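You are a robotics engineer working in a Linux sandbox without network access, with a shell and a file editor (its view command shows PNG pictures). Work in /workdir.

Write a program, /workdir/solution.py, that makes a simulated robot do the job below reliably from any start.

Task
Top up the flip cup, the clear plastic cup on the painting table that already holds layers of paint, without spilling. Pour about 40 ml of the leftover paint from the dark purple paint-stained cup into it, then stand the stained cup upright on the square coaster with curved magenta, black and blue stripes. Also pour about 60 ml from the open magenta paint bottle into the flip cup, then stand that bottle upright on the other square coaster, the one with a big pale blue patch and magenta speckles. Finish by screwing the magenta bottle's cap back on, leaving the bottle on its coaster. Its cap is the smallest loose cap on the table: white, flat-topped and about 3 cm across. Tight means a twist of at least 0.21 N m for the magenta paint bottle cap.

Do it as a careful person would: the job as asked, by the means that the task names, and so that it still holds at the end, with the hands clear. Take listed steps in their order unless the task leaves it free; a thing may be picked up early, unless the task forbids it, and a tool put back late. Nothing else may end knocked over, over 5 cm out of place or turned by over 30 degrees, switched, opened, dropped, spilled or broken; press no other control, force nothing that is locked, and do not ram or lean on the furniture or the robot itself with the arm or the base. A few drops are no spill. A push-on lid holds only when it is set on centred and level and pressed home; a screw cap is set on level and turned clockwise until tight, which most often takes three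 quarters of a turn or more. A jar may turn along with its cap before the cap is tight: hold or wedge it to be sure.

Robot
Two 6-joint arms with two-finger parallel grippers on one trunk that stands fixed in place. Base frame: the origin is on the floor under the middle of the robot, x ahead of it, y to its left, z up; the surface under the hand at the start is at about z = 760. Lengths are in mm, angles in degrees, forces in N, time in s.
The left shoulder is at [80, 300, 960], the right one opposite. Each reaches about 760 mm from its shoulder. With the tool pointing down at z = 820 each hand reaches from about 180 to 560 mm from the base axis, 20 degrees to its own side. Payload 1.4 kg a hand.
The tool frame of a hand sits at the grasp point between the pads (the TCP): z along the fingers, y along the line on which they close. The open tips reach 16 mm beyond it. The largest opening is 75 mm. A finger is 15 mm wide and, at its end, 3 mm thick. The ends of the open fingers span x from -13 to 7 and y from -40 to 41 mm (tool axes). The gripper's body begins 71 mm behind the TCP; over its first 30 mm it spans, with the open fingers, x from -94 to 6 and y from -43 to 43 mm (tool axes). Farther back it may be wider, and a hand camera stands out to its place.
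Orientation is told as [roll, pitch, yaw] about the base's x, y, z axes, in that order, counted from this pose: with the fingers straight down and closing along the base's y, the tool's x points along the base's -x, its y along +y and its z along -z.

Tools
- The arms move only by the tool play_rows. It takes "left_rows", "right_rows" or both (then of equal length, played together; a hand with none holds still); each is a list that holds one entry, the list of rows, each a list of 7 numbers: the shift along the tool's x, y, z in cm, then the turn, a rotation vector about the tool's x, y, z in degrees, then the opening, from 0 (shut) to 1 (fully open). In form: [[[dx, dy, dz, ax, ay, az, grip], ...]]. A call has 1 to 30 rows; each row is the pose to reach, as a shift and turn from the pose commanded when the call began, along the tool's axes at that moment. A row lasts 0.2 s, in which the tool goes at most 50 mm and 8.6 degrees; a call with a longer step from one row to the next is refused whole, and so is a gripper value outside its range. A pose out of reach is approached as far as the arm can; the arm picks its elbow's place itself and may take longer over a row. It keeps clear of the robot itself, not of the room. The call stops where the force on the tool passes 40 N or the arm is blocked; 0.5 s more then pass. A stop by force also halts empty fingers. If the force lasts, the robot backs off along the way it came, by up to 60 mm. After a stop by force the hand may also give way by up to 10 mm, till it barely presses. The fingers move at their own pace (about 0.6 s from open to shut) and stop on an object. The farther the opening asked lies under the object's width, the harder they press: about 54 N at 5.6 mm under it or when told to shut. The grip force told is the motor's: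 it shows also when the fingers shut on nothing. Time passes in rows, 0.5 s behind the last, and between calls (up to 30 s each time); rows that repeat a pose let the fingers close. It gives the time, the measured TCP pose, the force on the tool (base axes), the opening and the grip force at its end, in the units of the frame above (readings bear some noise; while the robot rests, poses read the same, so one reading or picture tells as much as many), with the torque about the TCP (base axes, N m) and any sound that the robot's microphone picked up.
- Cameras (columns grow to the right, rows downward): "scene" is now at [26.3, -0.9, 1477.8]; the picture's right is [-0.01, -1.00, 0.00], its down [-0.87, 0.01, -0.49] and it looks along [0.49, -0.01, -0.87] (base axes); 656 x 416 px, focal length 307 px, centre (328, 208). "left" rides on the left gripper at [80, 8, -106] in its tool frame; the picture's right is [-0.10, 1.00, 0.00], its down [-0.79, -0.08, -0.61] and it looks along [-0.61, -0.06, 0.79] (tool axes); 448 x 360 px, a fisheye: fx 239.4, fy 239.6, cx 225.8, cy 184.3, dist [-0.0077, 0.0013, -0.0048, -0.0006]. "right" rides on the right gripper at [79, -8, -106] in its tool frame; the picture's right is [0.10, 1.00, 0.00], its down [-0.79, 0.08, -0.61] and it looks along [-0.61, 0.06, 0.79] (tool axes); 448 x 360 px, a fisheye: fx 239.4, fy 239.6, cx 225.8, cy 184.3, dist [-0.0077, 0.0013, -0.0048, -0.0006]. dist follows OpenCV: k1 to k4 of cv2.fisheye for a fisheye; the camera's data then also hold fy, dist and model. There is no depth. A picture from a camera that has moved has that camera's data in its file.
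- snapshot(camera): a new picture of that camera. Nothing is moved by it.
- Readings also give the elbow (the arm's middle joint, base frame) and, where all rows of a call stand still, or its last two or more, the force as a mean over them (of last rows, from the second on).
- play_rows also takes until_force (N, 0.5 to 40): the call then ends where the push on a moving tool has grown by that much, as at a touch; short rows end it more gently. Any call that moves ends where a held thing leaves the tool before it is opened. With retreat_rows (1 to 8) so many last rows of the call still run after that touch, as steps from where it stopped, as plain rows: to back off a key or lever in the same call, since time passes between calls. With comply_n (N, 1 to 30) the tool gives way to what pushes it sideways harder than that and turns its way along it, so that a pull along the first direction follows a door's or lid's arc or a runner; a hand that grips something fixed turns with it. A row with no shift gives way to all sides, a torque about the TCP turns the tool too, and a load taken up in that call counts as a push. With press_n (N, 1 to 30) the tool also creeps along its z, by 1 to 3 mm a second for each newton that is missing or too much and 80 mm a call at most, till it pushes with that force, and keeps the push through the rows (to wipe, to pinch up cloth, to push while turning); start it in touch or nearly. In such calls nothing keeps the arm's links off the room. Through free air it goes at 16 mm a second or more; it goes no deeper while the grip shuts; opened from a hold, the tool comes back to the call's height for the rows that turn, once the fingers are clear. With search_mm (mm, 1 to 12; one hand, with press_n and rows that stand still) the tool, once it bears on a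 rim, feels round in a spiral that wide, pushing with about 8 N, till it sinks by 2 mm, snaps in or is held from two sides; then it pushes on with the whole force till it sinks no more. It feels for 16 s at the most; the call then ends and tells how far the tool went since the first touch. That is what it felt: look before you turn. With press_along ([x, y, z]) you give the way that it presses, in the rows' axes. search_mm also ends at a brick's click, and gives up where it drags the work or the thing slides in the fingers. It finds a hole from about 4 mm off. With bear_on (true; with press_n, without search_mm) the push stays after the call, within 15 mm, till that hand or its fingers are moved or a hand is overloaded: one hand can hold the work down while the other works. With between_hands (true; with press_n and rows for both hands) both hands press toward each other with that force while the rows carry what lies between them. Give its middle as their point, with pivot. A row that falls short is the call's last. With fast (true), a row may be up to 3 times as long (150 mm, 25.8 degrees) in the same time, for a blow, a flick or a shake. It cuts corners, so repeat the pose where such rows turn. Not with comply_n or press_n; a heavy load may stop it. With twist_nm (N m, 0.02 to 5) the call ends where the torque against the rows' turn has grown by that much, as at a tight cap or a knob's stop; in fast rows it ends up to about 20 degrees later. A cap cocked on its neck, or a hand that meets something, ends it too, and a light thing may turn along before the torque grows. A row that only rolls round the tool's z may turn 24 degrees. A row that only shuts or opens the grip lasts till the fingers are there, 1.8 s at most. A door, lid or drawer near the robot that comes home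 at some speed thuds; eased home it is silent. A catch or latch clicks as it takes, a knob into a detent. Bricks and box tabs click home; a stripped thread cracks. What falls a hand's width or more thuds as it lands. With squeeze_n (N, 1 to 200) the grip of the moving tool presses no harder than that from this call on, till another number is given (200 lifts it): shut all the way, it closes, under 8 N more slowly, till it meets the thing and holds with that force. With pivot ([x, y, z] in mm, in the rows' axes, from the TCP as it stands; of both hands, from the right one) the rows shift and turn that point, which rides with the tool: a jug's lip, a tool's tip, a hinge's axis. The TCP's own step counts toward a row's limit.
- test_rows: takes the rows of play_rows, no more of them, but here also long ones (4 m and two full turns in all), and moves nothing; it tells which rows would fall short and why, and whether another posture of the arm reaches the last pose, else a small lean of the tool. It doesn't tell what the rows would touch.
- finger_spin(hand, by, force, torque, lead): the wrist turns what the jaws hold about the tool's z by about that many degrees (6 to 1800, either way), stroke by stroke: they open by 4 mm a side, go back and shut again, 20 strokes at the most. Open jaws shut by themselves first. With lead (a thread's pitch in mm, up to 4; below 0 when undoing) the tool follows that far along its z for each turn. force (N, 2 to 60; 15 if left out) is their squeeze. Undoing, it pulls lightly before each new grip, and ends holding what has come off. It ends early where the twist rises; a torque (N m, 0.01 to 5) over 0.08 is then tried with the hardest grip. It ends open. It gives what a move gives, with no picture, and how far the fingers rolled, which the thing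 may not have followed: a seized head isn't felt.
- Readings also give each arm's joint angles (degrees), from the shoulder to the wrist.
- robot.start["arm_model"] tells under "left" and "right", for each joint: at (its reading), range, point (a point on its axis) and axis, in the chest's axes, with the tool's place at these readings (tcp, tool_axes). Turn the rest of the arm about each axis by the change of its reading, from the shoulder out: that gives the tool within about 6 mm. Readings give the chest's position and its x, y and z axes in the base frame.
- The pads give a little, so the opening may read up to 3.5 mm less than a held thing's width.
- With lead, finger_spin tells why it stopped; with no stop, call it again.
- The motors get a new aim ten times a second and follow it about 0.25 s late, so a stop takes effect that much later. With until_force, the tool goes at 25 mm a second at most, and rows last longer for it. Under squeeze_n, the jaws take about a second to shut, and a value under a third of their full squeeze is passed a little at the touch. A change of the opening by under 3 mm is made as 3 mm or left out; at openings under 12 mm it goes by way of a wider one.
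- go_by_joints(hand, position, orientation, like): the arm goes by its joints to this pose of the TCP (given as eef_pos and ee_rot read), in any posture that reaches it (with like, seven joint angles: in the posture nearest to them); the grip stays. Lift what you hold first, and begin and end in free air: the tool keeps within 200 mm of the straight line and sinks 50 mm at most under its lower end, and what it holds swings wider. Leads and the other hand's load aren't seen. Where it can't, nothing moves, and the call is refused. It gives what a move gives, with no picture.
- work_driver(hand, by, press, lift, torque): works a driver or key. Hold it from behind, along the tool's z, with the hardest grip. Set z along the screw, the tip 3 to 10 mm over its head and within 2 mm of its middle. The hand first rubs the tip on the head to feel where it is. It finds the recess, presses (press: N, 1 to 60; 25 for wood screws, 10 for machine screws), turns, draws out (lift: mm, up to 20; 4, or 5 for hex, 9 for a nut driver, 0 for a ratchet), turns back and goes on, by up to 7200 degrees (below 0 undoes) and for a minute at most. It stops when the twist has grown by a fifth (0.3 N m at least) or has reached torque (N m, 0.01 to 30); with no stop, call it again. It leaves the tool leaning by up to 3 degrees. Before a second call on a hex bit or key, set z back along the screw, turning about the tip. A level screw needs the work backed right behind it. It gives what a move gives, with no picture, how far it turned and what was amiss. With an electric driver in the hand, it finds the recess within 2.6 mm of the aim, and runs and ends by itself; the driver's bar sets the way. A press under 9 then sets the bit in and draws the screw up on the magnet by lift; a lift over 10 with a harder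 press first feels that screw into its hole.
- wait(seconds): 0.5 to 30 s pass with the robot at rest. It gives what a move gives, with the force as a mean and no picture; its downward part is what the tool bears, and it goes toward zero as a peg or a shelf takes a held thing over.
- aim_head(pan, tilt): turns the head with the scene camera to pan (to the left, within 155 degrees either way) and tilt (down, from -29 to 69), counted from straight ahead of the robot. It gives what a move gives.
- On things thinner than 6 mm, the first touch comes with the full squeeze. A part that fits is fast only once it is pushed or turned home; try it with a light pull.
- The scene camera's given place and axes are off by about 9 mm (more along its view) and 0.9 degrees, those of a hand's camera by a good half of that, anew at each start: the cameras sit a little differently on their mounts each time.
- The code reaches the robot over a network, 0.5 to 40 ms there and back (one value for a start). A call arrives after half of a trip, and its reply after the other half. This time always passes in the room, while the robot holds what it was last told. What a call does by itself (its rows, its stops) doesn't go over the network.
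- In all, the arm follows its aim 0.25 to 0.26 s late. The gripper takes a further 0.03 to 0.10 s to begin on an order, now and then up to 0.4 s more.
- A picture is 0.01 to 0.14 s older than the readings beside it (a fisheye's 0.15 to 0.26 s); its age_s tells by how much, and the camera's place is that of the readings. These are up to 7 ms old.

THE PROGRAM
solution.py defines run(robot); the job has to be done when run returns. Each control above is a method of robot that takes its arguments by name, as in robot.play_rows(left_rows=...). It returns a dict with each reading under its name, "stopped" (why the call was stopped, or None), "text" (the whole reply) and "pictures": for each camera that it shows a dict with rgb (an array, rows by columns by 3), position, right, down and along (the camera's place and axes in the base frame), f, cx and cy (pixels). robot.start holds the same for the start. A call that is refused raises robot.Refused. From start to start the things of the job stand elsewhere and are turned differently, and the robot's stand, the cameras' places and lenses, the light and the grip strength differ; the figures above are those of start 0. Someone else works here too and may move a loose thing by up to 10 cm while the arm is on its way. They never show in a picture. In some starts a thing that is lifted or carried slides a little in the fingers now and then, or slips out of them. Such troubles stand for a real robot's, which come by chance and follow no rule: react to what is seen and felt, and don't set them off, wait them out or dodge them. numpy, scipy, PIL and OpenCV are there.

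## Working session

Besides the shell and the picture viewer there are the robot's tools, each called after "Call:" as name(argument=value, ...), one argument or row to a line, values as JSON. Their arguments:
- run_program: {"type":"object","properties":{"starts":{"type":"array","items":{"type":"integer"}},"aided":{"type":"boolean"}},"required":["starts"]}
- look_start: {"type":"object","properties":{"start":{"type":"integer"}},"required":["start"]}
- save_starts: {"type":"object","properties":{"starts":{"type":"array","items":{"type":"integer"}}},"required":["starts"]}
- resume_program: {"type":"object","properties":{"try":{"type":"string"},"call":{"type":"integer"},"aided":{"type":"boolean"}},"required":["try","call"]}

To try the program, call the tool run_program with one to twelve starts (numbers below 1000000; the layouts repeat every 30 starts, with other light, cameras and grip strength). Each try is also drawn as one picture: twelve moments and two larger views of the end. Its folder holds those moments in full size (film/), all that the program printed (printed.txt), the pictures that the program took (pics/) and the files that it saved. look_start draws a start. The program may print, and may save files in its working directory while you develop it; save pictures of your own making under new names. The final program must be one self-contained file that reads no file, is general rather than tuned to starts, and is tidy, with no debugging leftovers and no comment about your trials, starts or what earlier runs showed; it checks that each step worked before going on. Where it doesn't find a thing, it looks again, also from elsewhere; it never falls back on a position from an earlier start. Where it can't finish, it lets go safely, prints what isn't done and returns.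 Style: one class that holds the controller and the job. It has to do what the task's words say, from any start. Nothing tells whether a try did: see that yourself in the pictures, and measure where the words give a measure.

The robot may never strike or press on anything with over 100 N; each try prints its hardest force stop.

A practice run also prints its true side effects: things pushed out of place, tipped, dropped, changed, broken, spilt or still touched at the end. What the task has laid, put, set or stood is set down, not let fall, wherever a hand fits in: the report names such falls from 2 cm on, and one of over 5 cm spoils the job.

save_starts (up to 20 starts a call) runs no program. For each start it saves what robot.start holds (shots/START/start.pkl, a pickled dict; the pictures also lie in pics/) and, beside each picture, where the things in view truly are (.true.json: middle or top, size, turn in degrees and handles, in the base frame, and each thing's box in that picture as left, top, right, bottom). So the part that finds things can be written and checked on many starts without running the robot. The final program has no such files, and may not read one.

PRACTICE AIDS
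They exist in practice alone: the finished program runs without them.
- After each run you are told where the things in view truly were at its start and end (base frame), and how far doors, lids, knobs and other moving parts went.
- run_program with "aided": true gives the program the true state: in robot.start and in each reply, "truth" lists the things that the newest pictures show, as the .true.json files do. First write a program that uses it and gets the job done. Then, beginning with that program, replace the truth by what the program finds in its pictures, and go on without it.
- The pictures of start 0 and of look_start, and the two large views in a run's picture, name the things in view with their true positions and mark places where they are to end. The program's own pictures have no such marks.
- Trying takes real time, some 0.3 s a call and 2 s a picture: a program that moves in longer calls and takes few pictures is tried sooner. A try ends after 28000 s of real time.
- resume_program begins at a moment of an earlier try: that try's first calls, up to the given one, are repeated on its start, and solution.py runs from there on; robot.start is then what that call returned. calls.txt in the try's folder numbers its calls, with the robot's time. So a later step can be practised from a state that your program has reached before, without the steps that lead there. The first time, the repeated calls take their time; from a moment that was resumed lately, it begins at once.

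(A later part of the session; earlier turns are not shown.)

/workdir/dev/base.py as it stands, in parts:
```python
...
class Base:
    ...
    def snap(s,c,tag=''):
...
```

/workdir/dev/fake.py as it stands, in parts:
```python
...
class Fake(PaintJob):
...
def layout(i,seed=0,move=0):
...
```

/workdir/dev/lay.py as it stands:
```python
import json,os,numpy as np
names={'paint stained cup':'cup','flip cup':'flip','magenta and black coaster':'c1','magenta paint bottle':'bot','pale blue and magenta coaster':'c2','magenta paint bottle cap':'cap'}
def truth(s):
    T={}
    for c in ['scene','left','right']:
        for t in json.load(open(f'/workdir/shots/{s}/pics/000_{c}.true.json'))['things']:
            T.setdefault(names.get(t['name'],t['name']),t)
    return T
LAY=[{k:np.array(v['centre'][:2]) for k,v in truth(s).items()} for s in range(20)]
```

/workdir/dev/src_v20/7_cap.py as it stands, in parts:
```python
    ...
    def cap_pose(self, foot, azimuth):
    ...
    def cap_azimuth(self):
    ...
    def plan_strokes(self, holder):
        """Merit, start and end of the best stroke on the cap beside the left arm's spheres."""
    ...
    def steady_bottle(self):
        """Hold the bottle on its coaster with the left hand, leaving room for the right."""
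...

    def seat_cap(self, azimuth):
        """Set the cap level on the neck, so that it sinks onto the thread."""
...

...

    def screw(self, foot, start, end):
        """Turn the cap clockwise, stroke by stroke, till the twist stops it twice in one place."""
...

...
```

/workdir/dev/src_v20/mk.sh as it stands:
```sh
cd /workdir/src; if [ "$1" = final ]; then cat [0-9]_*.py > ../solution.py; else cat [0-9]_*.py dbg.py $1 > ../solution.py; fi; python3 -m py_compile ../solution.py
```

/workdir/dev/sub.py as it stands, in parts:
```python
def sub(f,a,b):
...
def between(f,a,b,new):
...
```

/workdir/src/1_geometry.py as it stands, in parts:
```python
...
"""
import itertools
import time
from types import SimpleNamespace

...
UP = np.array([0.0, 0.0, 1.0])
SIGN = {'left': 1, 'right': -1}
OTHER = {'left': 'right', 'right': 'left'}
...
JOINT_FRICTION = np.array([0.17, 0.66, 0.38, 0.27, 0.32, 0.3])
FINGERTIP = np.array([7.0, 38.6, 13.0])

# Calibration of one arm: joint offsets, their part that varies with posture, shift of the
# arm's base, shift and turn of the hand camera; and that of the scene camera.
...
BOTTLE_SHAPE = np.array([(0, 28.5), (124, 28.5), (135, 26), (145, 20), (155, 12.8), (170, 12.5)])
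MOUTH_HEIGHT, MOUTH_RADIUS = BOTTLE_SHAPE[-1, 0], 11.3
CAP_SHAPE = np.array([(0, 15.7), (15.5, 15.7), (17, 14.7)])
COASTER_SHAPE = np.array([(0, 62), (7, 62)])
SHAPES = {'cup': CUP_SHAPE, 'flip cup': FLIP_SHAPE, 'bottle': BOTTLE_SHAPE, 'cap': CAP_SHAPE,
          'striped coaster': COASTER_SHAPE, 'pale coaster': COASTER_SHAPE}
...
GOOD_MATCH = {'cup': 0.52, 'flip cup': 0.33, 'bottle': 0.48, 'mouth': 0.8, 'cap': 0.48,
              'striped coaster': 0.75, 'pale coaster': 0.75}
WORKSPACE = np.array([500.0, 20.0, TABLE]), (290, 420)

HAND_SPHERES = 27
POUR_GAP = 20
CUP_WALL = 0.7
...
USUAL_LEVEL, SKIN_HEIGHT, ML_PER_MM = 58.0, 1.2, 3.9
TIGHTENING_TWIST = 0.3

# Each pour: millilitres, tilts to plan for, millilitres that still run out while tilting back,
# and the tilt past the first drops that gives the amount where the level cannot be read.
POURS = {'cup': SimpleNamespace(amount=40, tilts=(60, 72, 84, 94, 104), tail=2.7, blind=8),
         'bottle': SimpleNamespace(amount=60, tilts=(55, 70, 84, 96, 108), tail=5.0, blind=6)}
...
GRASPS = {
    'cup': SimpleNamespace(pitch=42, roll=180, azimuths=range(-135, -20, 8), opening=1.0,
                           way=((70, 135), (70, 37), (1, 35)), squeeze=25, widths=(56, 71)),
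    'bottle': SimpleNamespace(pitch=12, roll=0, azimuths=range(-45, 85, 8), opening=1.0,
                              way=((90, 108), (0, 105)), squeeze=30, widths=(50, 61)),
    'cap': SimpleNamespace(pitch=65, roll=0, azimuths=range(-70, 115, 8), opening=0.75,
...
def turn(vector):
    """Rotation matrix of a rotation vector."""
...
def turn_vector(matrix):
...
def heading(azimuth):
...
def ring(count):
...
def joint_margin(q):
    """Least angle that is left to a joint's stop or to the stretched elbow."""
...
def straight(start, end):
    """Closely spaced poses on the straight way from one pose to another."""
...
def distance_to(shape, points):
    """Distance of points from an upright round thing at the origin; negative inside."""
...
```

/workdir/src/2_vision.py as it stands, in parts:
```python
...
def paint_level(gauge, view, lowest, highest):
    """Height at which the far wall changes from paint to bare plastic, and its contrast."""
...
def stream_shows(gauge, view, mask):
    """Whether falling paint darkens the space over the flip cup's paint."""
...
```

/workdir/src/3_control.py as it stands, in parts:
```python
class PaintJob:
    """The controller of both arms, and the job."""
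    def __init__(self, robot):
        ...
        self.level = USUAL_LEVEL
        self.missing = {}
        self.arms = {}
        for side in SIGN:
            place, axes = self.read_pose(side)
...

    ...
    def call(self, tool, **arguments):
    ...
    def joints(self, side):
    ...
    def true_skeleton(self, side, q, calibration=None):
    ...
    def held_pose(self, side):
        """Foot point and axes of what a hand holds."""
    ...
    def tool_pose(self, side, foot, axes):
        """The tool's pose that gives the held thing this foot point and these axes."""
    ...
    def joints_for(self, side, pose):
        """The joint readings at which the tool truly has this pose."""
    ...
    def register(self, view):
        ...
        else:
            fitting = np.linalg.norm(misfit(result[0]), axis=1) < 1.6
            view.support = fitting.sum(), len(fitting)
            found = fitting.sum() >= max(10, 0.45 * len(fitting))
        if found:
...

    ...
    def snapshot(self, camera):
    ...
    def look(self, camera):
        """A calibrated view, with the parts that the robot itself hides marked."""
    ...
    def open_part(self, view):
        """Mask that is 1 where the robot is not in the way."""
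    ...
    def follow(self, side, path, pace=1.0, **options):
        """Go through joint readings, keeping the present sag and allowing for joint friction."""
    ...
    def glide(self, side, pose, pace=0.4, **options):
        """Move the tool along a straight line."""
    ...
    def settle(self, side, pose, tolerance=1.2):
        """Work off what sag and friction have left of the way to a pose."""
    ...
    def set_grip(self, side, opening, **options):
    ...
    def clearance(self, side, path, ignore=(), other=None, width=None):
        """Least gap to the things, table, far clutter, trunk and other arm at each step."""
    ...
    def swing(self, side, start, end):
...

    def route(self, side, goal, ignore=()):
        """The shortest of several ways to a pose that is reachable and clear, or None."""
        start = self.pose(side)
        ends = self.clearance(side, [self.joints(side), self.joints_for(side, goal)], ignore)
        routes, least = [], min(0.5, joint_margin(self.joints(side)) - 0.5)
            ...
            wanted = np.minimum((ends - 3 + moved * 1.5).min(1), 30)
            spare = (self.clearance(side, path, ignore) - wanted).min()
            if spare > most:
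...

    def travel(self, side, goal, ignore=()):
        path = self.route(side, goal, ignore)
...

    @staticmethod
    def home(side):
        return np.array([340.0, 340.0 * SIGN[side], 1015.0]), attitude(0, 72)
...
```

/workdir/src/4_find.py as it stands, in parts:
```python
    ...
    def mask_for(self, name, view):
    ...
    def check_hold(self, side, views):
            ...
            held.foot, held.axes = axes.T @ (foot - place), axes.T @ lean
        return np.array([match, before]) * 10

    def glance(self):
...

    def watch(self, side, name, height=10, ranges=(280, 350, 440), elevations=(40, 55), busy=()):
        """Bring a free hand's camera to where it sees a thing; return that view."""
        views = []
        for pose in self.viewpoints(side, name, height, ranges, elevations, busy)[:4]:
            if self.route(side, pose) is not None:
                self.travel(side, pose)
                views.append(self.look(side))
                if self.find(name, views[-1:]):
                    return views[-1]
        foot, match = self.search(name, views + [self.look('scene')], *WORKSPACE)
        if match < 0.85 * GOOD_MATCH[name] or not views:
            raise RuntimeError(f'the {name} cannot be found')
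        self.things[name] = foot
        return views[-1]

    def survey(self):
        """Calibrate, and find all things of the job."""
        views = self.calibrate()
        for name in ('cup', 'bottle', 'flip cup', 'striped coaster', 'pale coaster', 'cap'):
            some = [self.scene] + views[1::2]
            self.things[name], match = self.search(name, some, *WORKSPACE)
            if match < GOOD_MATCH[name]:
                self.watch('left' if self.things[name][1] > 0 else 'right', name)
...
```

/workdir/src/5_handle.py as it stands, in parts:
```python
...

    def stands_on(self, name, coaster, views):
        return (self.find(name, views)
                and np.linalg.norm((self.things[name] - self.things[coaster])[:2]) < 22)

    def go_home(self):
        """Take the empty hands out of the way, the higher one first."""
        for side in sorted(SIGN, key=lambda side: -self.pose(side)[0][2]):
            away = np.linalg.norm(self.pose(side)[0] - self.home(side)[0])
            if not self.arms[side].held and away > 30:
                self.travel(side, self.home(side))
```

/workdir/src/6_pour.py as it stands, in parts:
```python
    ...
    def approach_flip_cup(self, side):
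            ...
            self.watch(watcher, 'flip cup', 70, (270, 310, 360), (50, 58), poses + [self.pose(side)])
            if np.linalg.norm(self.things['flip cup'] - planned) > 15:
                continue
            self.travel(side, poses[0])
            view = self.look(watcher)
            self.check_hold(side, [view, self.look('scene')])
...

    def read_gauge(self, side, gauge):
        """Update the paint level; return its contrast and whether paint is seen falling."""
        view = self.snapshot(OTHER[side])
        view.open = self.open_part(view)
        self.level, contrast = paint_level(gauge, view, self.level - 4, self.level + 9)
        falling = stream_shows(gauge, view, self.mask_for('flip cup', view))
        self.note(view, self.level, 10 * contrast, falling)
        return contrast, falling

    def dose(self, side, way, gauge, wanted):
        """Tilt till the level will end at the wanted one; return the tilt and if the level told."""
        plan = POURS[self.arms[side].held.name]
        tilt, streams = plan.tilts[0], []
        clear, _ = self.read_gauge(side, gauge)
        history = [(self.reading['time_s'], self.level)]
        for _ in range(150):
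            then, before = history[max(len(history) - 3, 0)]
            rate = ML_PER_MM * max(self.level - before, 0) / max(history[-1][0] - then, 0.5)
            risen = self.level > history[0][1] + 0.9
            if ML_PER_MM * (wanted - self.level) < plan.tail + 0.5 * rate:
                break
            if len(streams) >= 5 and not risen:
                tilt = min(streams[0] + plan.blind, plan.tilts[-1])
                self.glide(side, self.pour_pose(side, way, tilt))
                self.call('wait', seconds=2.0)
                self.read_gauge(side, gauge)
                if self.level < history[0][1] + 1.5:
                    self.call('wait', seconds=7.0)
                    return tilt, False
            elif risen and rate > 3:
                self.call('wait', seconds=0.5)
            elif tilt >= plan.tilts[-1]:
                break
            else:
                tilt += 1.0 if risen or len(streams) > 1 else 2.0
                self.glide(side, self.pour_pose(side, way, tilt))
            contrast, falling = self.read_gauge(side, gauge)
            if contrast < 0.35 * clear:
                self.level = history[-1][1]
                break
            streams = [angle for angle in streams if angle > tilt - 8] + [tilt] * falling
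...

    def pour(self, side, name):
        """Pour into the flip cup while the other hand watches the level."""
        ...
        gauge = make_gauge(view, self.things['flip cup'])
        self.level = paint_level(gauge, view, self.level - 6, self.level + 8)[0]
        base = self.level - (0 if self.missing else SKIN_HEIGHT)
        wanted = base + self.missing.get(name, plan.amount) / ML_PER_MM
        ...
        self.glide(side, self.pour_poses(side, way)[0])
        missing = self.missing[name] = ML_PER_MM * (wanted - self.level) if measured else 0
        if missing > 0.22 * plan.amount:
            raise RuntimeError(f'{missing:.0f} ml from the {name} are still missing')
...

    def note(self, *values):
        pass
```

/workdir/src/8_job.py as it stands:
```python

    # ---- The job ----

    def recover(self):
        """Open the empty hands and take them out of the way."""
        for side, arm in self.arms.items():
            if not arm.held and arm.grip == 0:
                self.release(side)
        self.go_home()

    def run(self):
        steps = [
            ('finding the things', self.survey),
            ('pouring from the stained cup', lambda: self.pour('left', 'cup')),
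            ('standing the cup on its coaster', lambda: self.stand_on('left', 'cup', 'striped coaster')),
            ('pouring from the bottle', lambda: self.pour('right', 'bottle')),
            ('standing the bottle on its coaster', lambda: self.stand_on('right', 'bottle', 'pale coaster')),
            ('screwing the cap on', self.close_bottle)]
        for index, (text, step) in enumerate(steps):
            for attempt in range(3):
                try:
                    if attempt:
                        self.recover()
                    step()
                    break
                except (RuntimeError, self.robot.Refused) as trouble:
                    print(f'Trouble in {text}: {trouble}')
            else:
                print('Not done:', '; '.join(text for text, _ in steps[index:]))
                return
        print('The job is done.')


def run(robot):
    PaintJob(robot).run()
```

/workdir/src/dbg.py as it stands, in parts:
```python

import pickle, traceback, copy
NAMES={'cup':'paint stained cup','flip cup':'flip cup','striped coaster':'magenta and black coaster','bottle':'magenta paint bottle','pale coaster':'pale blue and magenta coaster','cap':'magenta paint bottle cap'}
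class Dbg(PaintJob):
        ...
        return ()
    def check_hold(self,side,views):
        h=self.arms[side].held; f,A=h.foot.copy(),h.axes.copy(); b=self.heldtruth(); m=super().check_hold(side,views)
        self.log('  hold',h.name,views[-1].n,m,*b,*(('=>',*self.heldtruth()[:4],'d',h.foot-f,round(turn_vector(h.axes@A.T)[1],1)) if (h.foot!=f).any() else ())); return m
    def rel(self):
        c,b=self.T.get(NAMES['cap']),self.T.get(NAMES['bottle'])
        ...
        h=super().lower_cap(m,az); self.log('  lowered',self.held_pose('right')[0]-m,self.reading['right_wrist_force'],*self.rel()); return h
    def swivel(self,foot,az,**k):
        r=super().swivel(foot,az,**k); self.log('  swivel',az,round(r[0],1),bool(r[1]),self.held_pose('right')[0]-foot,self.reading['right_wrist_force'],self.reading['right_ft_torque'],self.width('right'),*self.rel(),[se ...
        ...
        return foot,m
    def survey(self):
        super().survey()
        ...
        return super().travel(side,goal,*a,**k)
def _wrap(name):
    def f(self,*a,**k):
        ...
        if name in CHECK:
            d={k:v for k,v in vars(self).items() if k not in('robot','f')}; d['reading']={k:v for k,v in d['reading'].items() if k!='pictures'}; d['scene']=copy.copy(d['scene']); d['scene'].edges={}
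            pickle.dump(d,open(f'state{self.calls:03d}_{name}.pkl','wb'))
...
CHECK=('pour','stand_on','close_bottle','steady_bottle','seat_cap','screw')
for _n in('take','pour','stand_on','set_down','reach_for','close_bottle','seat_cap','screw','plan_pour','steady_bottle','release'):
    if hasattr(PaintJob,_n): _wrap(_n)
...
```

```bash
cd /workdir/dev && cat > ed.py <<'E'
from sub import *
# ---- control
sub('3_control.py',"            view.support = fitting.sum(), len(fitting)\n","")
between('3_control.py',"    def travel(self","    @staticmethod\n    def home",'''    def pursue(self, side, path):
        """Follow a route to its end, or give up the present step."""
        if path is None:
            raise RuntimeError(f'the {side} hand has no clear way')
        trouble = self.follow(side, path, 0.6 if self.arms[side].held else 1.0)
        if trouble:
            raise RuntimeError(f'the {side} hand was stopped: {trouble}')

    def travel(self, side, goal):
        self.pursue(side, self.route(side, goal))

    def approach(self, side, path, name, watcher):
        """Follow a route toward a thing, unless a look on the way shows that it was moved."""
        known, zone = self.things[name], SHAPES[name] + [0, MOVED_BY]
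        if path is not None and zone[-1, 0] > 30:
            stop = np.argmax([(distance_to(zone, spheres[:, :3] - known) - spheres[:, 3]).min() < 12
                              for spheres in (self.spheres(side, q) for q in path)])
            if stop > 2:
                self.pursue(side, path[:stop])
                self.find(name, [self.look(watcher)])
                if np.linalg.norm(self.things[name] - known) > 15:
                    return False
                path = path[stop:]
        self.pursue(side, path)
        return True

''')
sub('3_control.py',"def route(self, side, goal, ignore=()):","def route(self, side, goal):")
sub('3_control.py',"self.joints_for(side, goal)], ignore)","self.joints_for(side, goal)])")
sub('3_control.py',"(self.clearance(side, path, ignore) - wanted)","(self.clearance(side, path) - wanted)")
sub('1_geometry.py',"HAND_SPHERES = 27\n","MOVED_BY = 100\nHAND_SPHERES = 27\n")
sub('1_geometry.py',"TIGHTENING_TWIST = 0.3\n","""STOPPING_TWIST, PROVING_TWIST, JOINT_DRAG = 0.3, 0.45, 0.13
""")
# ---- find
sub('4_find.py',"        return np.array([match, before]) * 10\n","")
between('4_find.py',"    def watch(self","    def survey",'''    def watch(self, side, name, height=10, ranges=(280, 350, 440), elevations=(40, 55), busy=()):
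        """Bring a free hand's camera to where it sees a thing; return that view."""
        views = []
        for _ in range(3):
            for pose in self.viewpoints(side, name, height, ranges, elevations, busy)[:4]:
                path = self.route(side, pose)
                if path is None:
                    continue
                if not self.approach(side, path, name, side):
                    break
                views.append(self.look(side))
                if self.find(name, views[-1:]):
                    return views[-1]
            else:
                break
        foot, match = self.search(name, views + [self.look('scene')], *WORKSPACE)
        if match < 0.85 * GOOD_MATCH[name] or not views:
            raise RuntimeError(f'the {name} cannot be found')
        self.things[name] = foot
        return views[-1]

''')
# ---- handle
between('5_handle.py',"    def stands_on(self","    def go_home",'''    def stands_on(self, name, coaster, views):
        """Whether a thing is seen upright and near the middle of a coaster."""
        seen = self.find(name, views)
        foot, match = self.search(coaster, views, self.things[coaster], MOVED_BY + 20)
        if match >= GOOD_MATCH[coaster] and np.linalg.norm(foot - self.things[coaster]) > 20:
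            self.things[coaster] = foot
        return seen and np.linalg.norm((self.things[name] - self.things[coaster])[:2]) < 22

''')
sub('6_pour.py',"""            if np.linalg.norm(self.things['flip cup'] - planned) > 15:
                continue
            self.travel(side, poses[0])
""","""            if (np.linalg.norm(self.things['flip cup'] - planned) > 15
                    or not self.approach(side, self.route(side, poses[0]), 'flip cup', watcher)):
                continue
""")
sub('6_pour.py',"""        falling = stream_shows(gauge, view, self.mask_for('flip cup', view))
        self.note(view, self.level, 10 * contrast, falling)
        return contrast, falling
""","""        return contrast, stream_shows(gauge, view, self.mask_for('flip cup', view))
""")
sub('6_pour.py',"""
    def note(self, *values):
        pass
""","")
# ---- cap
between('7_cap.py',"    def seat_cap(self","    def swivel",'''    def feel_for_neck(self):
        """Let the cap, which rests on the rim, search round for the neck; return its height."""
        self.relax('right')
        self.send('right', [self.arms['right'].aim] * 3, press_n=5, search_mm=6,
                  press_along=(-self.pose('right')[1][2]).tolist())
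        return self.held_pose('right')[0][2]

    def seat_cap(self, azimuth):
        """Set the cap level on the neck, so that it sinks onto the thread."""
        mouth = self.things['bottle'] + (MOUTH_HEIGHT + FLEX) * UP
        top = mouth[2]
        self.travel('right', self.cap_pose(mouth + 35 * UP, azimuth))
        for attempt, further in enumerate((0, 0, -1.2, 1.2, 0, -2.4, 2.4)):
            for rise, tolerance in ((33, 1.5), (27, 1.2)):
                self.settle('right', self.cap_pose(mouth + rise * UP, azimuth), tolerance)
                mouth = self.find_mouth(mouth)
            rim = height = self.lower_cap(mouth + further * heading(azimuth), azimuth)
            if attempt and height > top - 7:
                height = self.feel_for_neck()
            if height < top - 7:
                self.relax('right')
                return self.held_pose('right')[0]
            self.lift_cap(14)
            mouth[2] = np.clip(rim + 0.7 * FLEX, top - 4, top + 4)
        self.lift_cap(20)
        raise RuntimeError('the cap does not go onto the neck')

    def lift_cap(self, rise):
        place, axes = self.pose('right')
        self.glide('right', (place + rise * UP, axes), 0.25)

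''')
sub('1_geometry.py',"MOUTH_HEIGHT, MOUTH_RADIUS = BOTTLE_SHAPE[-1, 0], 11.3\n","MOUTH_HEIGHT, MOUTH_RADIUS = BOTTLE_SHAPE[-1, 0], 11.3\n")
sub('1_geometry.py',"FINGERTIP = np.array([7.0, 38.6, 13.0])\n","FINGERTIP = np.array([7.0, 38.6, 13.0])\nFLEX = 1.2\n")
between('7_cap.py',"    def screw(self",None,'''    def prove_twist(self):
        """Wind the hand on in small steps; return the twist that the cap withstands, if enough."""
        arm, start = self.arms['right'], self.cap_azimuth()
        for _ in range(22):
            place, axes = arm.aim
            wound = axes @ turn(-0.6 * arm.held.axes[:, 2])
            if self.send('right', [(place + (axes - wound) @ arm.held.foot, wound)] * 2):
                break
            twist = self.reading['right_ft_torque'][2]
            if twist >= PROVING_TWIST:
                return twist - JOINT_DRAG
            if start - self.cap_azimuth() > 10:
                break
        return None

    def screw(self, foot, start, end):
        """Turn the cap clockwise, stroke by stroke, till it withstands the twist; return that."""
        total = 0
        for _ in range(14):
            turned, stopped = self.swivel(foot, end, twist_nm=STOPPING_TWIST)
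            total += turned
            twist = stopped and 'torque' in stopped and self.prove_twist()
            self.relax('right')
            if twist and total > turned:
                return twist
            if twist:
                self.swivel(foot, start)
                self.lift_cap(45)
                raise RuntimeError('the cap was cocked on the neck')
            self.set_grip('right', 0.58)
            self.swivel(foot, start)
            self.settle('right', self.cap_pose(foot, start), 2)
            self.set_grip('right', 0.0, squeeze_n=GRASPS['cap'].squeeze)
        return None

    def close_bottle(self):
        """Screw the cap on with the right hand while the left one holds the bottle."""
        self.take('right', 'cap')
        self.travel('right', self.home('right'))
        self.steady_bottle()
        _, start, end = self.plan_strokes(self.spheres('left', self.joints('left')))
        self.twist = self.screw(self.seat_cap(start), start, end)
        self.arms['right'].held = None

    def clear_hands(self):
        """Open the hands that carry nothing and take them out of the way."""
        for side in ('right', 'left'):
            arm = self.arms[side]
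            if arm.held:
                continue
            if arm.grip == 0:
                self.relax(side)
                self.release(side, 52)
                self.travel(side, self.home(side))
        self.go_home()
''')
open('../src/8_job.py','w').write('''
    # ---- The job ----

    def inspect(self):
        """See that all is as asked, and stand anew what has left its coaster."""
        self.clear_hands()
        for side, name, coaster in PLACINGS:
            if self.arms[side].held or not self.stands_on(name, coaster, [self.look('scene')]):
                if not self.arms[side].held:
                    view = self.watch(side, name)
                    if self.stands_on(name, coaster, [view, self.look('scene')]):
                        continue
                self.stand_on(side, name, coaster)
        self.go_home()
        if not self.twist:
            raise RuntimeError('the cap did not get tight')
        print(f'The cap withstood a twist of about {self.twist:.2f} N m.')

    def let_go(self):
        """Put what the hands still carry back where it was taken from, and clear them."""
        for side, arm in self.arms.items():
            held = arm.held
            if held:
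                facing = turn([0, 0, held.azimuth])
                self.travel(side, self.tool_pose(side, held.origin + 45 * UP, facing))
                self.set_down(side, held.origin, held.azimuth)
        self.clear_hands()

    def attempt(self, text, step, tries=3):
        """Try a step till it works; tell whether it did."""
        for count in range(tries):
            try:
                if count:
                    self.clear_hands()
                step()
                return True
            except Exception as trouble:
                print(f'Trouble in {text}: {trouble}')
        return False

    def run(self):
        steps = [('finding the things', self.survey)]
        for side, name, coaster in PLACINGS:
            steps += [(f'pouring from the {name}', partial(self.pour, side, name)),
                      (f'standing the {name} on the {coaster}',
                       partial(self.stand_on, side, name, coaster))]
        steps += [('screwing the cap on', self.close_bottle), ('the final check', self.inspect)]
        for index, (text, step) in enumerate(steps):
            if not self.attempt(text, step):
                self.attempt('letting go', self.let_go, 2)
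                print('Not done:', '; '.join(text for text, _ in steps[index:]))
                return
        print('The job is done.')


def run(robot):
    PaintJob(robot).run()
''')
sub('1_geometry.py',"import itertools\nimport time\n","import itertools\nfrom functools import partial\n")
sub('1_geometry.py',"# Each pour:","PLACINGS = ('left', 'cup', 'striped coaster'), ('right', 'bottle', 'pale coaster')\n\n# Each pour:")
sub('3_control.py',"        self.missing = {}\n","        self.missing = {}\n        self.twist = None\n")
# ---- debug tail
sub('dbg.py',"import pickle, traceback, copy","import pickle, traceback, copy, time")
between('dbg.py',"    def check_hold(","    def rel(","""    def check_hold(self,side,views):
        h=self.arms[side].held; f,A=h.foot.copy(),h.axes.copy(); b=self.heldtruth(); super().check_hold(side,views)
        self.log('  hold',h.name,[v.n for v in views],np.array(_last[0][2:])*10,*b,*(('=>',*self.heldtruth()[:4],'d',h.foot-f,round(turn_vector(h.axes@A.T)[1],1)) if (h.foot!=f).any() else ()))
""")
between('dbg.py',"    def note(","def _wrap","""    def snapshot(self,c):
        self.snap=super().snapshot(c); return self.snap
    def read_gauge(self,side,gauge):
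        c,s=super().read_gauge(side,gauge); self.save(self.snap,'pour'); x=self.arms[side]
        self.log('  pour',self.snap.n,np.array([self.level,10*c,s]),round(np.degrees(np.arccos(self.held_pose(side)[1][2,2])),1),self.T[NAMES[x.held.name]]['tilt'] if self.T else ''); return c,s
    def pursue(self,side,path):
        if self.things and path is not None: self.log('pursue',side,self.true_skeleton(side,path[-1])[1],path[-1].round(),len(path))
        return super().pursue(side,path)
    def send(self,side,poses,**o):
        r=super().send(side,poses,**o)
        if sys._getframe(1).f_code.co_name in('prove_twist','feel_for_neck'): self.log('  twist',round(self.cap_azimuth(),1),self.reading['right_ft_torque'],self.reading['right_wrist_force'],self.held_pose('right')[0],*self.rel(),[self.T[NAMES[k]]['yaw'] for k in('cap','bottle') if self.T])
        return r
    def attempt(self,text,step,tries=3):
        def s():
            try: step()
            except Exception: self.log(traceback.format_exc(limit=-4)); raise
        return super().attempt(text,s,tries)
import sys
_last=[0]; _fit=fit_pose
def fit_pose(*a): _last[0]=_fit(*a); return _last[0]
""")
sub('dbg.py',"'steady_bottle','release'):","'steady_bottle','release','dose','inspect','stands_on','let_go'):")
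sub('dbg.py',"if k not in('robot','f')}","if k not in('robot','f','snap')}")
E
python3 ed.py && sh ../src/mk.sh && cat fake.py | head -80
```

```text
from sv import *
from lay import LAY
import traceback
KEY={'cup':'cup','flip cup':'flip','striped coaster':'c1','bottle':'bot','pale coaster':'c2','cap':'cap'}
class Fake(PaintJob):
    def __init__(s,things,cal):
        s.reading={'time_s':0,'left_gripper_width':75,'right_gripper_width':75}; s.calibration=cal; s.things=things; s.level=58; s.wanted={}; s.notes=[]; s.gap=(99,''); s.rows=0
        s.arms={k:SimpleNamespace(aim=s.home(k),lag=np.zeros(6),grip=1.,held=None,mount=(np.array([80,8*SIGN[k],-106.]),None)) for k in SIGN}
        s.q={k:s.joints_for(k,s.home(k)) for k in SIGN}; s.stage=''
    def mount(s,side,c): return s.arms[side].mount
    def joints(s,k): return s.q[k]
    def read_pose(s,k): return forward(k,s.q[k])
    def call(s,*a,**k): return {}
    def send(s,side,poses,**o):
        if 'search_mm' in o: p,a=s.pose(side); s.q[side]=s.joints_for(side,(p-14*UP,a))
    def follow(s,side,path,pace=1,**o):
        m=joint_margin(path)
        if m<0.3: s.notes.append(f'{s.stage}:limit{m:.0f}')
        s.q[side]=np.array(path[-1]); s.rows+=len(path)
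        if s.arms[side].grip>0: s.reading[side+'_gripper_width']=75*s.arms[side].grip
    def relax(s,side): pass
    def set_grip(s,side,o,**k):
        s.arms[side].grip=o; p=s.pose(side)[0]
        if o: s.reading[side+'_gripper_width']=75*o
        else:
            n=s.arms[side].held.name if s.arms[side].held else min(('cup','bottle','cap'),key=lambda n:np.linalg.norm((s.things.get(n,p+999)-p)[:2])); s.reading[side+'_gripper_width']={'cup':64,'bottle':56,'cap':31}[n]
    def look(s,c): return SimpleNamespace(place=np.array([0,0,999.]))
    def find(s,n,v): return True
    def glance(s): pass
    def check_hold(s,*a): pass
    def find_mouth(s,m): return m
    def search(s,n,*a): a[-1]==12 or s.notes.append(f'{s.stage}:noview {n}'); return s.things[n],1
    def route(s,side,goal,ignore=()):
        p=super().route(side,goal,ignore)
        if p is not None:
            g=s.clearance(side,p).min()
            if g<s.gap[0]: s.gap=(round(g),s.stage+' '+side)
        return p
    def set_down(s,side,foot,az):
        s.glide(side,s.tool_pose(side,foot,turn([0,0,az]))); n=s.arms[side].held.name; s.notes.append(f'down {az}'); s.things[n]=foot; s.arms[side].held=None; s.release(side)
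    def reach_for(s,side,n,g,az): s.notes.append(f'{n} p{g.pitch} {az}/{s.grasp_merit(side,n,g,az):.1f}'); return super().reach_for(side,n,g,az)
    def pour(s,side,name,amount):
        s.take(side,name); way,_=s.approach_flip_cup(side); P=s.pour_poses(side,way); w=OTHER[side]; p,a=s.pose(w); c=p+a@s.arms[w].mount[0]-s.things['flip cup']-70*UP
        s.notes.append(f'way{way}/{s.merit(side,P,ignore=["flip cup"]):.1f} cam{np.linalg.norm(c):.0f},{np.degrees(np.arctan2(c[1],c[0])):.0f}')
        s.go_home()
    def screw(s,foot,a,b):
        s.notes.append(f'stroke {a},{b}/{s.plan_strokes(s.spheres("left",s.joints("left")))[0]:.1f}'); s.swivel(foot,b); s.swivel(foot,a-8); return 270
def layout(i,seed=0,move=0):
    r=np.random.default_rng(seed*100+i); T={k:np.r_[LAY[i][v],760.] for k,v in KEY.items()}
    cal=np.zeros(48)
    if seed:
        for k in SIGN: cal[PART[k]][:15]=r.normal(size=15)*ARM_SPREAD[:15]*np.r_[[.8]*12,.5,.5,.5]
    if move:
        rad={'cup':47,'flip cup':47,'striped coaster':65,'pale coaster':65,'bottle':30,'cap':16}
        for _ in range(999):
            n=r.choice(list(T)); f=T[n]+heading(r.uniform(0,360))*r.uniform(50,100)
            if 290<f[0]<max(T[n][0],610) and all(np.linalg.norm(f-T[k])>rad[n]+rad[k]+15 for k in T if k!=n): T[n]=f; break
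    return T,cal
def trial(a):
    j=Fake(*layout(*a)); t=time.process_time()
    try:
        for j.stage,f in (('p1',lambda:j.pour('left','cup',40)),('s1',lambda:j.stand_on('left','cup','striped coaster')),('p2',lambda:j.pour('right','bottle',60)),('s2',lambda:j.stand_on('right','bottle','pale coaster')),('cap',j.close_bottle)): f()
    except RuntimeError as e: j.notes.append(f'FAIL {j.stage} {e} L{[f.name+str(f.lineno) for f in traceback.extract_tb(e.__traceback__)][2:-1]}')
    return f'{a} gap{j.gap} '+' | '.join(j.notes)+f' {time.process_time()-t:.0f}s'
if __name__=='__main__':
    import multiprocessing as mp
    for r in mp.Pool(2).imap(trial,eval(sys.argv[1])): print(r,flush=True)
```

```bash
cd /workdir/dev && cat > ed.py <<'E'
from sub import *
between('7_cap.py',"    def screw(self","    def clear_hands",'''    def regrip(self, foot, azimuth):
        """Open the fingers round the cap, turn them to an azimuth and shut them again."""
        self.relax('right')
        self.set_grip('right', 0.58)
        self.swivel(foot, azimuth)
        self.settle('right', self.cap_pose(foot, azimuth), 2)
        self.set_grip('right', 0.0, squeeze_n=GRASPS['cap'].squeeze)

    def screw(self, foot, start, end):
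        """Turn the cap clockwise, stroke by stroke, till it is tight; else take it off again."""
        total = 0
        for _ in range(14):
            turned, stopped = self.swivel(foot, end, twist_nm=STOPPING_TWIST)
            total += turned
            twist = stopped and 'torque' in stopped and self.prove_twist()
            if twist and total >= LEAST_TURN:
                print(f'The cap is tight after {total:.0f} degrees, at about {twist:.2f} N m.')
                return
            if twist:
                self.relax('right')
                self.swivel(foot, start)
                for _ in range(int(np.ceil((total - turned) / (start - end)))):
                    self.regrip(foot, end)
                    self.swivel(foot, start)
                break
            self.regrip(foot, start)
        self.lift_cap(45)
        raise RuntimeError('the cap does not run down its thread')

    def close_bottle(self):
        """Screw the cap on with the right hand while the left one holds the bottle."""
        self.take('right', 'cap')
        self.travel('right', self.home('right'))
        self.steady_bottle()
        _, start, end = self.plan_strokes(self.spheres('left', self.joints('left')))
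        self.screw(self.seat_cap(start), start, end)
        self.arms['right'].held = None

''')
sub('1_geometry.py',"STOPPING_TWIST, PROVING_TWIST, JOINT_DRAG = 0.3, 0.45, 0.13\n","STOPPING_TWIST, PROVING_TWIST, JOINT_DRAG, LEAST_TURN = 0.3, 0.45, 0.13, 120\n")
sub('3_control.py',"        self.twist = None\n","")
between('8_job.py',"        for side, name, coaster in PLACINGS:\n            if self","    def let_go","""        for side, name, coaster in PLACINGS:
            if self.arms[side].held or not (
                    self.stands_on(name, coaster, [self.look('scene')])
                    or self.stands_on(name, coaster, [self.watch(side, name), self.look('scene')])):
                self.stand_on(side, name, coaster)
        self.go_home()

""")
between('6_pour.py',"    def read_gauge","    def pour(self",'''    def read_gauge(self, side, gauge):
        """Update the paint level; tell whether it was clear and whether paint is falling."""
        for _ in range(2):
            view = self.snapshot(OTHER[side])
            level, contrast = paint_level(gauge, view, self.level - 4, self.level + 9)
            if contrast > 0.35 * gauge.contrast:
                self.level, view.open = level, self.open_part(view)
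                return True, stream_shows(gauge, view, self.mask_for('flip cup', view))
        return False, False

    def dose(self, side, way, gauge, wanted):
        """Tilt till the level will end at the wanted one; return the tilt and if the level told."""
        plan = POURS[self.arms[side].held.name]
        tilt, streams, history = plan.tilts[0], [], []
        for _ in range(150):
            clear, falling = self.read_gauge(side, gauge)
            if falling:
                streams = [angle for angle in streams if angle > tilt - 8] + [tilt]
            history.append((self.reading['time_s'], self.level))
            then, before = history[max(len(history) - 3, 0)]
            rate = ML_PER_MM * max(self.level - before, 0) / max(history[-1][0] - then, 0.5)
            risen = self.level > history[0][1] + 0.9
            if not clear or ML_PER_MM * (wanted - self.level) < plan.tail + 0.5 * rate:
                break
            if len(streams) >= 5 and not risen:
                tilt = min(streams[0] + plan.blind, plan.tilts[-1])
                self.glide(side, self.pour_pose(side, way, tilt))
                self.call('wait', seconds=1.5)
                self.read_gauge(side, gauge)
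                if self.level < history[0][1] + 1.5:
                    self.call('wait', seconds=7.0)
                    return tilt, False
            elif risen and rate > 3:
                self.call('wait', seconds=0.5)
            elif tilt < plan.tilts[-1]:
                tilt += 1.0 if risen or len(streams) > 1 else 2.0
                self.glide(side, self.pour_pose(side, way, tilt))
            else:
                break
        return tilt, True

''')
sub('6_pour.py',"        self.level = paint_level(gauge, view, self.level - 6, self.level + 8)[0]\n","        self.level, gauge.contrast = paint_level(gauge, view, self.level - 6, self.level + 8)\n")
sub('6_pour.py',"""        missing = self.missing[name] = ML_PER_MM * (wanted - self.level) if measured else 0
""","""        measured = measured or self.level > base + 4
        missing = self.missing[name] = ML_PER_MM * (wanted - self.level) if measured else 0
""")
sub('dbg.py',"np.array([self.level,10*c,s])","np.array([self.level,10*_lv[0][1],s])")
sub('dbg.py',"_last=[0]; _fit=fit_pose\n","_last=[0]; _fit=fit_pose; _lv=[0]; _pl=paint_level\ndef paint_level(*a): _lv[0]=_pl(*a); return _lv[0]\n")
s=open('fake.py').read()
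s=s.replace("s.wanted={}","s.missing={}").replace("def route(s,side,goal,ignore=()):","def route(s,side,goal):").replace("super().route(side,goal,ignore)","super().route(side,goal)")
s=s.replace("def pour(s,side,name,amount):","def pour(s,side,name):").replace("'cup',40)","'cup')").replace("'bottle',60)","'bottle')").replace("('cap',j.close_bottle))","('cap',j.close_bottle),('end',j.inspect))")
s=s.replace("a[-1]==12 or","a[-1] in(12,120) or").replace("def find(s,n,v): return True","def find(s,n,v): sys._getframe(1).f_code.co_name=='approach' and s.notes.append('w'); return True")
open('fake.py','w').write(s)
s=open('sv.py').read()
E
python3 ed.py && sh ../src/mk.sh && time OMP_NUM_THREADS=1 python3 fake.py '[(i,1) for i in range(20)]' | cut -c1-330
```

```text
(0, 1) gap(24, 'p1 left') w | cup p42 -79/0.7 | w | way(-70, -130)/0.9 cam360,-105 | down -79 | w | bottle p12 35/1.0 | way(25, 85)/1.0 cam360,105 | down 19 | cap p65 18/0.8 | w | bottle p12 -105/0.9 | stroke 72,0/1.3 7s
(1, 1) gap(24, 'p1 left') w | cup p42 -79/0.7 | way(-70, -130)/0.9 cam360,-105 | down -79 | w | bottle p12 27/1.0 | w | way(25, 85)/1.0 cam360,105 | down 19 | cap p65 18/0.8 | w | bottle p12 -105/0.7 | stroke 88,8/1.5 10s
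(2, 1) gap(0, 'end left') w | cup p42 -79/0.7 | w | way(-80, -125)/1.0 cam360,-105 | down -87 | w | bottle p12 43/0.9 | w | way(45, 90)/1.0 cam270,90 | down 67 | cap p65 18/0.8 | w | bottle p12 -111/0.2 | stroke 96,16/1.5 9s
(3, 1) gap(24, 'p1 left') w | cup p42 -79/0.7 | w | way(-85, -130)/0.9 cam270,-90 | down -79 | w | bottle p12 51/1.0 | way(45, 90)/1.0 cam270,90 | down 67 | cap p65 18/0.8 | w | bottle p12 -117/0.6 | stroke 104,24/1.5 7s
(4, 1) gap(8, 'end right') w | cup p42 -79/0.7 | w | way(-65, -125)/0.9 cam360,-105 | down -79 | w | bottle p12 19/1.0 | w | way(10, 85)/1.0 cam310,105 | down 19 | cap p65 18/0.8 | w | bottle p7 9/0.7 | stroke 88,8/0.8 6s
(5, 1) gap(24, 'p1 left') w | cup p42 -87/0.7 | w | way(-80, -125)/1.0 cam360,-105 | down -79 | w | bottle p12 51/1.0 | way(45, 90)/1.0 cam270,90 | down 83 | cap p65 18/0.8 | w | bottle p12 -117/0.8 | stroke 96,16/1.5 7s
(6, 1) gap(-2, 'p2 right') w | cup p42 -87/0.7 | w | way(-80, -140)/0.8 cam310,-135 | down -87 | w | bottle p12 19/0.6 | way(40, 85)/1.0 cam310,90 | down 19 | cap p65 18/0.8 | w | bottle p7 9/0.8 | stroke 88,8/0.8 10s
(7, 1) gap(24, 'p1 left') w | cup p42 -79/0.7 | w | way(-75, -150)/0.8 cam360,-135 | down -103 | w | bottle p12 35/1.0 | way(40, 85)/1.0 cam310,90 | down 11 | cap p65 18/0.8 | w | bottle p12 -111/0.4 | stroke 80,0/1.5 6s
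(8, 1) gap(-2, 'p2 right') w | cup p42 -79/0.7 | way(-80, -170)/1.0 cam310,-150 | down -87 | w | bottle p12 19/0.6 | w | way(45, 90)/1.0 cam310,90 | down -5 | cap p65 82/0.7 | w | bottle p7 -51/0.9 | stroke 56,-24/0.8 9s
(9, 1) gap(-2, 'p2 right') w | cup p42 -79/0.7 | w | way(-70, -130)/0.9 cam310,-105 | down -79 | w | bottle p12 19/0.6 | way(25, 85)/1.0 cam360,105 | down 19 | cap p65 90/0.7 | w | bottle p7 -39/0.9 | stroke 64,-16/0.8 9s
(10, 1) gap(24, 'p1 left') w | cup p42 -79/0.7 | w | way(-80, -125)/1.0 cam360,-120 | down -87 | w | bottle p12 43/1.0 | way(45, 90)/1.0 cam270,90 | down 75 | cap p65 18/0.8 | w | bottle p12 -111/0.9 | stroke 104,24/1.5 5s
(11, 1) gap(7, 'end right') w | cup p42 -79/0.7 | w | way(-70, -115)/0.9 cam360,-105 | down -87 | w | bottle p12 3/0.8 | w | way(45, 90)/1.0 cam360,105 | down -5 | cap p65 18/0.7 | w | bottle p7 -45/1.0 | stroke 88,8/0.8 9s
(12, 1) gap(-2, 'p2 right') w | cup p42 -71/0.7 | w | way(-65, -155)/1.0 cam310,-135 | down -79 | w | bottle p12 19/0.6 | way(10, 85)/1.0 cam310,105 | down 19 | cap p65 18/0.8 | w | bottle p7 9/0.8 | stroke 80,0/0.8 7s
(13, 1) gap(24, 'p1 left') w | cup p42 -79/0.7 | w | way(-85, -130)/1.0 cam270,-105 | down -87 | w | bottle p12 11/1.0 | way(45, 90)/1.0 cam310,90 | down 67 | cap p65 18/0.8 | w | bottle p12 -111/0.6 | stroke 104,24/1.5 5s
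(14, 1) gap(3, 'cap left') w | cup p42 -87/0.7 | way(-80, -125)/1.0 cam310,-120 | down -103 | w | bottle p12 27/1.0 | w | way(45, 90)/1.0 cam270,90 | down 67 | cap p65 26/0.7 | bottle p20 -21/0.4 | stroke 0,-40/0.5 5s
(15, 1) gap(22, 'cap left') w | cup p42 -71/0.7 | w | way(-75, -120)/1.0 cam360,-90 | down -79 | w | bottle p12 51/1.0 | w | way(55, 100)/1.0 cam270,90 | down 67 | cap p65 18/0.8 | w | bottle p12 -111/0.6 | stroke 104,24/1.5 5s
(16, 1) gap(3, 'cap left') w | cup p42 -79/0.7 | way(-60, -105)/1.0 cam360,-165 | down -79 | w | bottle p12 35/1.0 | w | way(20, 95)/1.0 cam270,105 | down 67 | cap p65 26/0.8 | w | bottle p12 -105/0.2 | stroke 96,16/1.5 | FAIL end the left hand has no clear way L['clear_hands1553', 'travel940'] 5s
(17, 1) gap(11, 'p2 right') w | cup p42 -87/0.7 | way(-75, -135)/0.9 cam360,-105 | down -79 | w | bottle p12 3/0.8 | way(25, 85)/1.0 cam360,105 | down 19 | cap p65 18/0.8 | w | bottle p12 -111/0.8 | stroke 80,0/1.5 8s
(18, 1) gap(14, 'cap left') w | cup p42 -87/0.7 | way(-80, -125)/1.0 cam310,-120 | down -87 | w | bottle p12 35/1.0 | w | way(45, 90)/1.0 cam270,90 | down 75 | cap p65 18/0.8 | w | bottle p7 -99/0.6 | stroke 112,48/1.0 10s
(19, 1) gap(4, 'cap left') w | cup p42 -79/0.7 | w | way(-75, -120)/0.9 cam360,-105 | down -87 | w | bottle p12 19/1.0 | way(45, 90)/1.0 cam270,90 | down 75 | cap p65 26/0.8 | w | bottle p20 -117/0.4 | stroke 80,48/0.4 8s
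real	1m17.292s
user	2m27.222s
sys	0m1.467s
```

```bash
cd /workdir/dev && cat > t47.py <<'E'
from fake import *
j=Fake(*layout(*eval(sys.argv[1])))
try:
    j.pour('left','cup'); j.stand_on('left','cup','striped coaster'); j.pour('right','bottle'); j.stand_on('right','bottle','pale coaster'); j.close_bottle(); print(j.joints('left'),j.pose('left')[0]); j.inspect()
except RuntimeError as e: print(e)
print(j.notes,j.things)
for s in SIGN: print(s,j.joints(s),j.pose(s)[0],j.clearance(s,[j.joints(s)]))
p,a=j.pose('left')
for r in (10,30,50,80,110,180): q=j.joints_for('left',(p+r*UP,a)); print(r,q,joint_margin(q),j.clearance('left',[q]))
E
OMP_NUM_THREADS=1 python3 t47.py '(16,1)'
```

```text
[ 15.3  45.3 115.2  23.9  12.   86.8] [352.8  39.9 867. ]
the left hand has no clear way
['w', 'cup p42 -79/0.7', 'way(-60, -105)/1.0 cam360,-165', 'down -79', 'w', 'bottle p12 35/1.0', 'w', 'way(20, 95)/1.0 cam270,105', 'down 67', 'cap p65 26/0.8', 'w', 'bottle p12 -105/0.2', 'stroke 96,16/1.5'] {'flip cup': array([546., 118., 760.]), 'striped coaster': array([315., 233., 760.]), 'pale coaster': array([352.,  37., 760.]), 'cup': array([315., 233., 767.]), 'bottle': array([352.,  37., 767.])}
left [  6.7  52.6 101.   65.8  14.7  50.8] [366.2  90.1 873. ] [7.3]
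right [-6.2 -2.7 97.4 63.2 88.1 -5.3] [ 340. -340. 1015.] [102.6]
10 [  6.7  50.9 101.3  67.2  14.7  50.8] 12.708654497815054 [7.1]
30 [  6.7  47.7 101.5  70.1  14.7  50.8] 12.708654497815054 [5.4]
50 [  6.7  44.7 101.4  73.3  14.7  50.8] 12.708654497815054 [3.9]
80 [  6.7  40.5 100.6  78.3  14.7  50.8] 9.675258871052904 [1.1]
110 [ 6.7 36.7 99.  83.7 14.7 50.8] 4.334237310799168 [22.1]
180 [ 6.7 30.1 92.2 97.1 14.7 50.8] -9.097655214858605 [89.5]
```

```bash
cd /workdir/dev && cat > ed.py <<'E'
from sub import *
between('3_control.py',"    def route(self","    def pursue",'''    def candidate_paths(self, side, goal, exits):
        """Reachable ways to a pose that begin with one of some shifts, the shortest first."""
        start = self.pose(side)
        routes, least = [], min(0.5, joint_margin(self.joints(side)) - 0.5)
        detours = [None] if self.arms[side].held else [None, self.home(side)]
        detours += [((start[0] + goal[0]) / 2 * [1, 1, 0] + [x, y * SIGN[side], 1040],
                     start[1] @ turn(turn_vector(start[1].T @ goal[1]) / 2))
                    for x, y in ((0, 0), (-80, 0), (0, 120), (60, 60))]
        for shift, drop, via in itertools.product(exits, RISES, detours):
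            high, over = (start[0] + shift, start[1]), (goal[0] + drop * UP, goal[1])
            stations = [high, over] if via is None else [high, via, over]
            length = sum(np.linalg.norm(a[0] - b[0]) for a, b in zip(stations, stations[1:]))
            routes.append((length + np.linalg.norm(shift) + drop + 100 * len(stations), stations))
        for _, stations in sorted(routes, key=lambda route: route[0]):
            if joint_margin([self.joints_for(side, pose) for pose in stations]) < least:
                continue
            path = [self.joints_for(side, pose) for pose in straight(start, stations[0])]
            for a, b in zip(stations, stations[1:]):
                path += self.swing(side, a, b)
            path += [self.joints_for(side, pose) for pose in straight(stations[-1], goal)]
            if joint_margin(path) >= least:
                yield path

    def route(self, side, goal):
        """A short way to a pose that keeps clear of everything, or None."""
        ends = self.clearance(side, [self.joints(side), self.joints_for(side, goal)])
        best, most = None, -np.inf
        for exits in (np.multiply.outer(RISES, UP), np.vstack([ring(6) * 40 + z * UP for z in (40, 100)])):
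            for path in itertools.islice(self.candidate_paths(side, goal, exits), 100):
                moved = np.abs(np.array(path)[:, None] - [path[0], path[-1]]).max(-1)
                gaps = self.clearance(side, path)
                spare = (gaps - np.minimum((ends - 3 + moved * 1.5).min(1), 30)).min()
                if spare >= 0:
                    return path
                if spare > most and (spare > -18 or gaps.min() > 0):
                    best, most = path, spare
            if most > -14:
                break
        return best

''')
sub('1_geometry.py',"MOVED_BY = 100\n","MOVED_BY = 100\nRISES = 0, 50, 110, 180\n")
E
python3 ed.py && sh ../src/mk.sh && time OMP_NUM_THREADS=1 python3 fake.py '[(16,1)]+[(i,2) for i in range(20)]+[(i,3,1) for i in range(20)]' | sed 's/ w |//g' | awk '{ if ($0 ~ /FAIL|limit|noview/) print; else print $1,$2,$3,$4,$5,$6,$7,$NF }' | cut -c1-330
```

```text
(16, 1) gap(3, 'cap left') cup p42 7s
(0, 2) gap(24, 'p1 left') cup p42 5s
(1, 2) gap(24, 'p1 left') cup p42 5s
(2, 2) gap(9, 'end left') cup p42 9s
(3, 2) gap(24, 'p1 left') cup p42 5s
(4, 2) gap(8, 'end right') cup p42 6s
(5, 2) gap(24, 'p1 left') cup p42 8s
(6, 2) gap(-2, 'p2 right') cup p42 12s
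(7, 2) gap(24, 'p1 left') cup p42 8s
(8, 2) gap(-3, 'p2 right') cup p42 12s
(9, 2) gap(-2, 'p2 right') cup p42 9s
(10, 2) gap(24, 'p1 left') cup p42 5s
(11, 2) gap(11, 'end right') cup p42 9s
(12, 2) gap(-2, 'p2 right') cup p42 9s
(13, 2) gap(24, 'p1 left') cup p42 6s
(14, 2) gap(3, 'cap left') cup p42 6s
(15, 2) gap(22, 'cap left') cup p42 5s
(16, 2) gap(15, 'end left') cup p42 5s
(17, 2) gap(11, 'p2 right') cup p42 5s
(18, 2) gap(14, 'cap left') cup p42 7s
(19, 2) gap(1, 'end left') cup p42 6s
(0, 3, 1) gap(24, 'p1 left') cup 5s
(1, 3, 1) gap(24, 'end right') cup 7s
(2, 3, 1) gap(9, 'end left') cup 6s
(3, 3, 1) gap(24, 'p1 left') cup 5s
(4, 3, 1) gap(12, 'end right') cup 7s
(5, 3, 1) gap(24, 'p1 left') cup 5s
(6, 3, 1) gap(-2, 'p2 right') cup 6s
(7, 3, 1) gap(17, 'p1 left') cup 6s
(8, 3, 1) gap(-2, 'p2 right') cup 8s
(9, 3, 1) gap(-2, 'p2 right') cup 8s
(10, 3, 1) gap(24, 'p1 left') cup 5s
(11, 3, 1) gap(17, 'cap right') cup 7s
(12, 3, 1) gap(-2, 'p2 right') cup 7s
(13, 3, 1) gap(24, 'p1 left') cup 6s
(14, 3, 1) gap(3, 'cap left') cup 6s
(15, 3, 1) gap(22, 'cap left') cup 5s
(16, 3, 1) gap(15, 'end left') cup 6s
(17, 3, 1) gap(11, 'p2 right') cup 5s
(18, 3, 1) gap(14, 'cap left') cup 7s
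(19, 3, 1) gap(-1, 'end left') cup 4s
real	2m16.644s
user	4m26.948s
sys	0m2.202s
```

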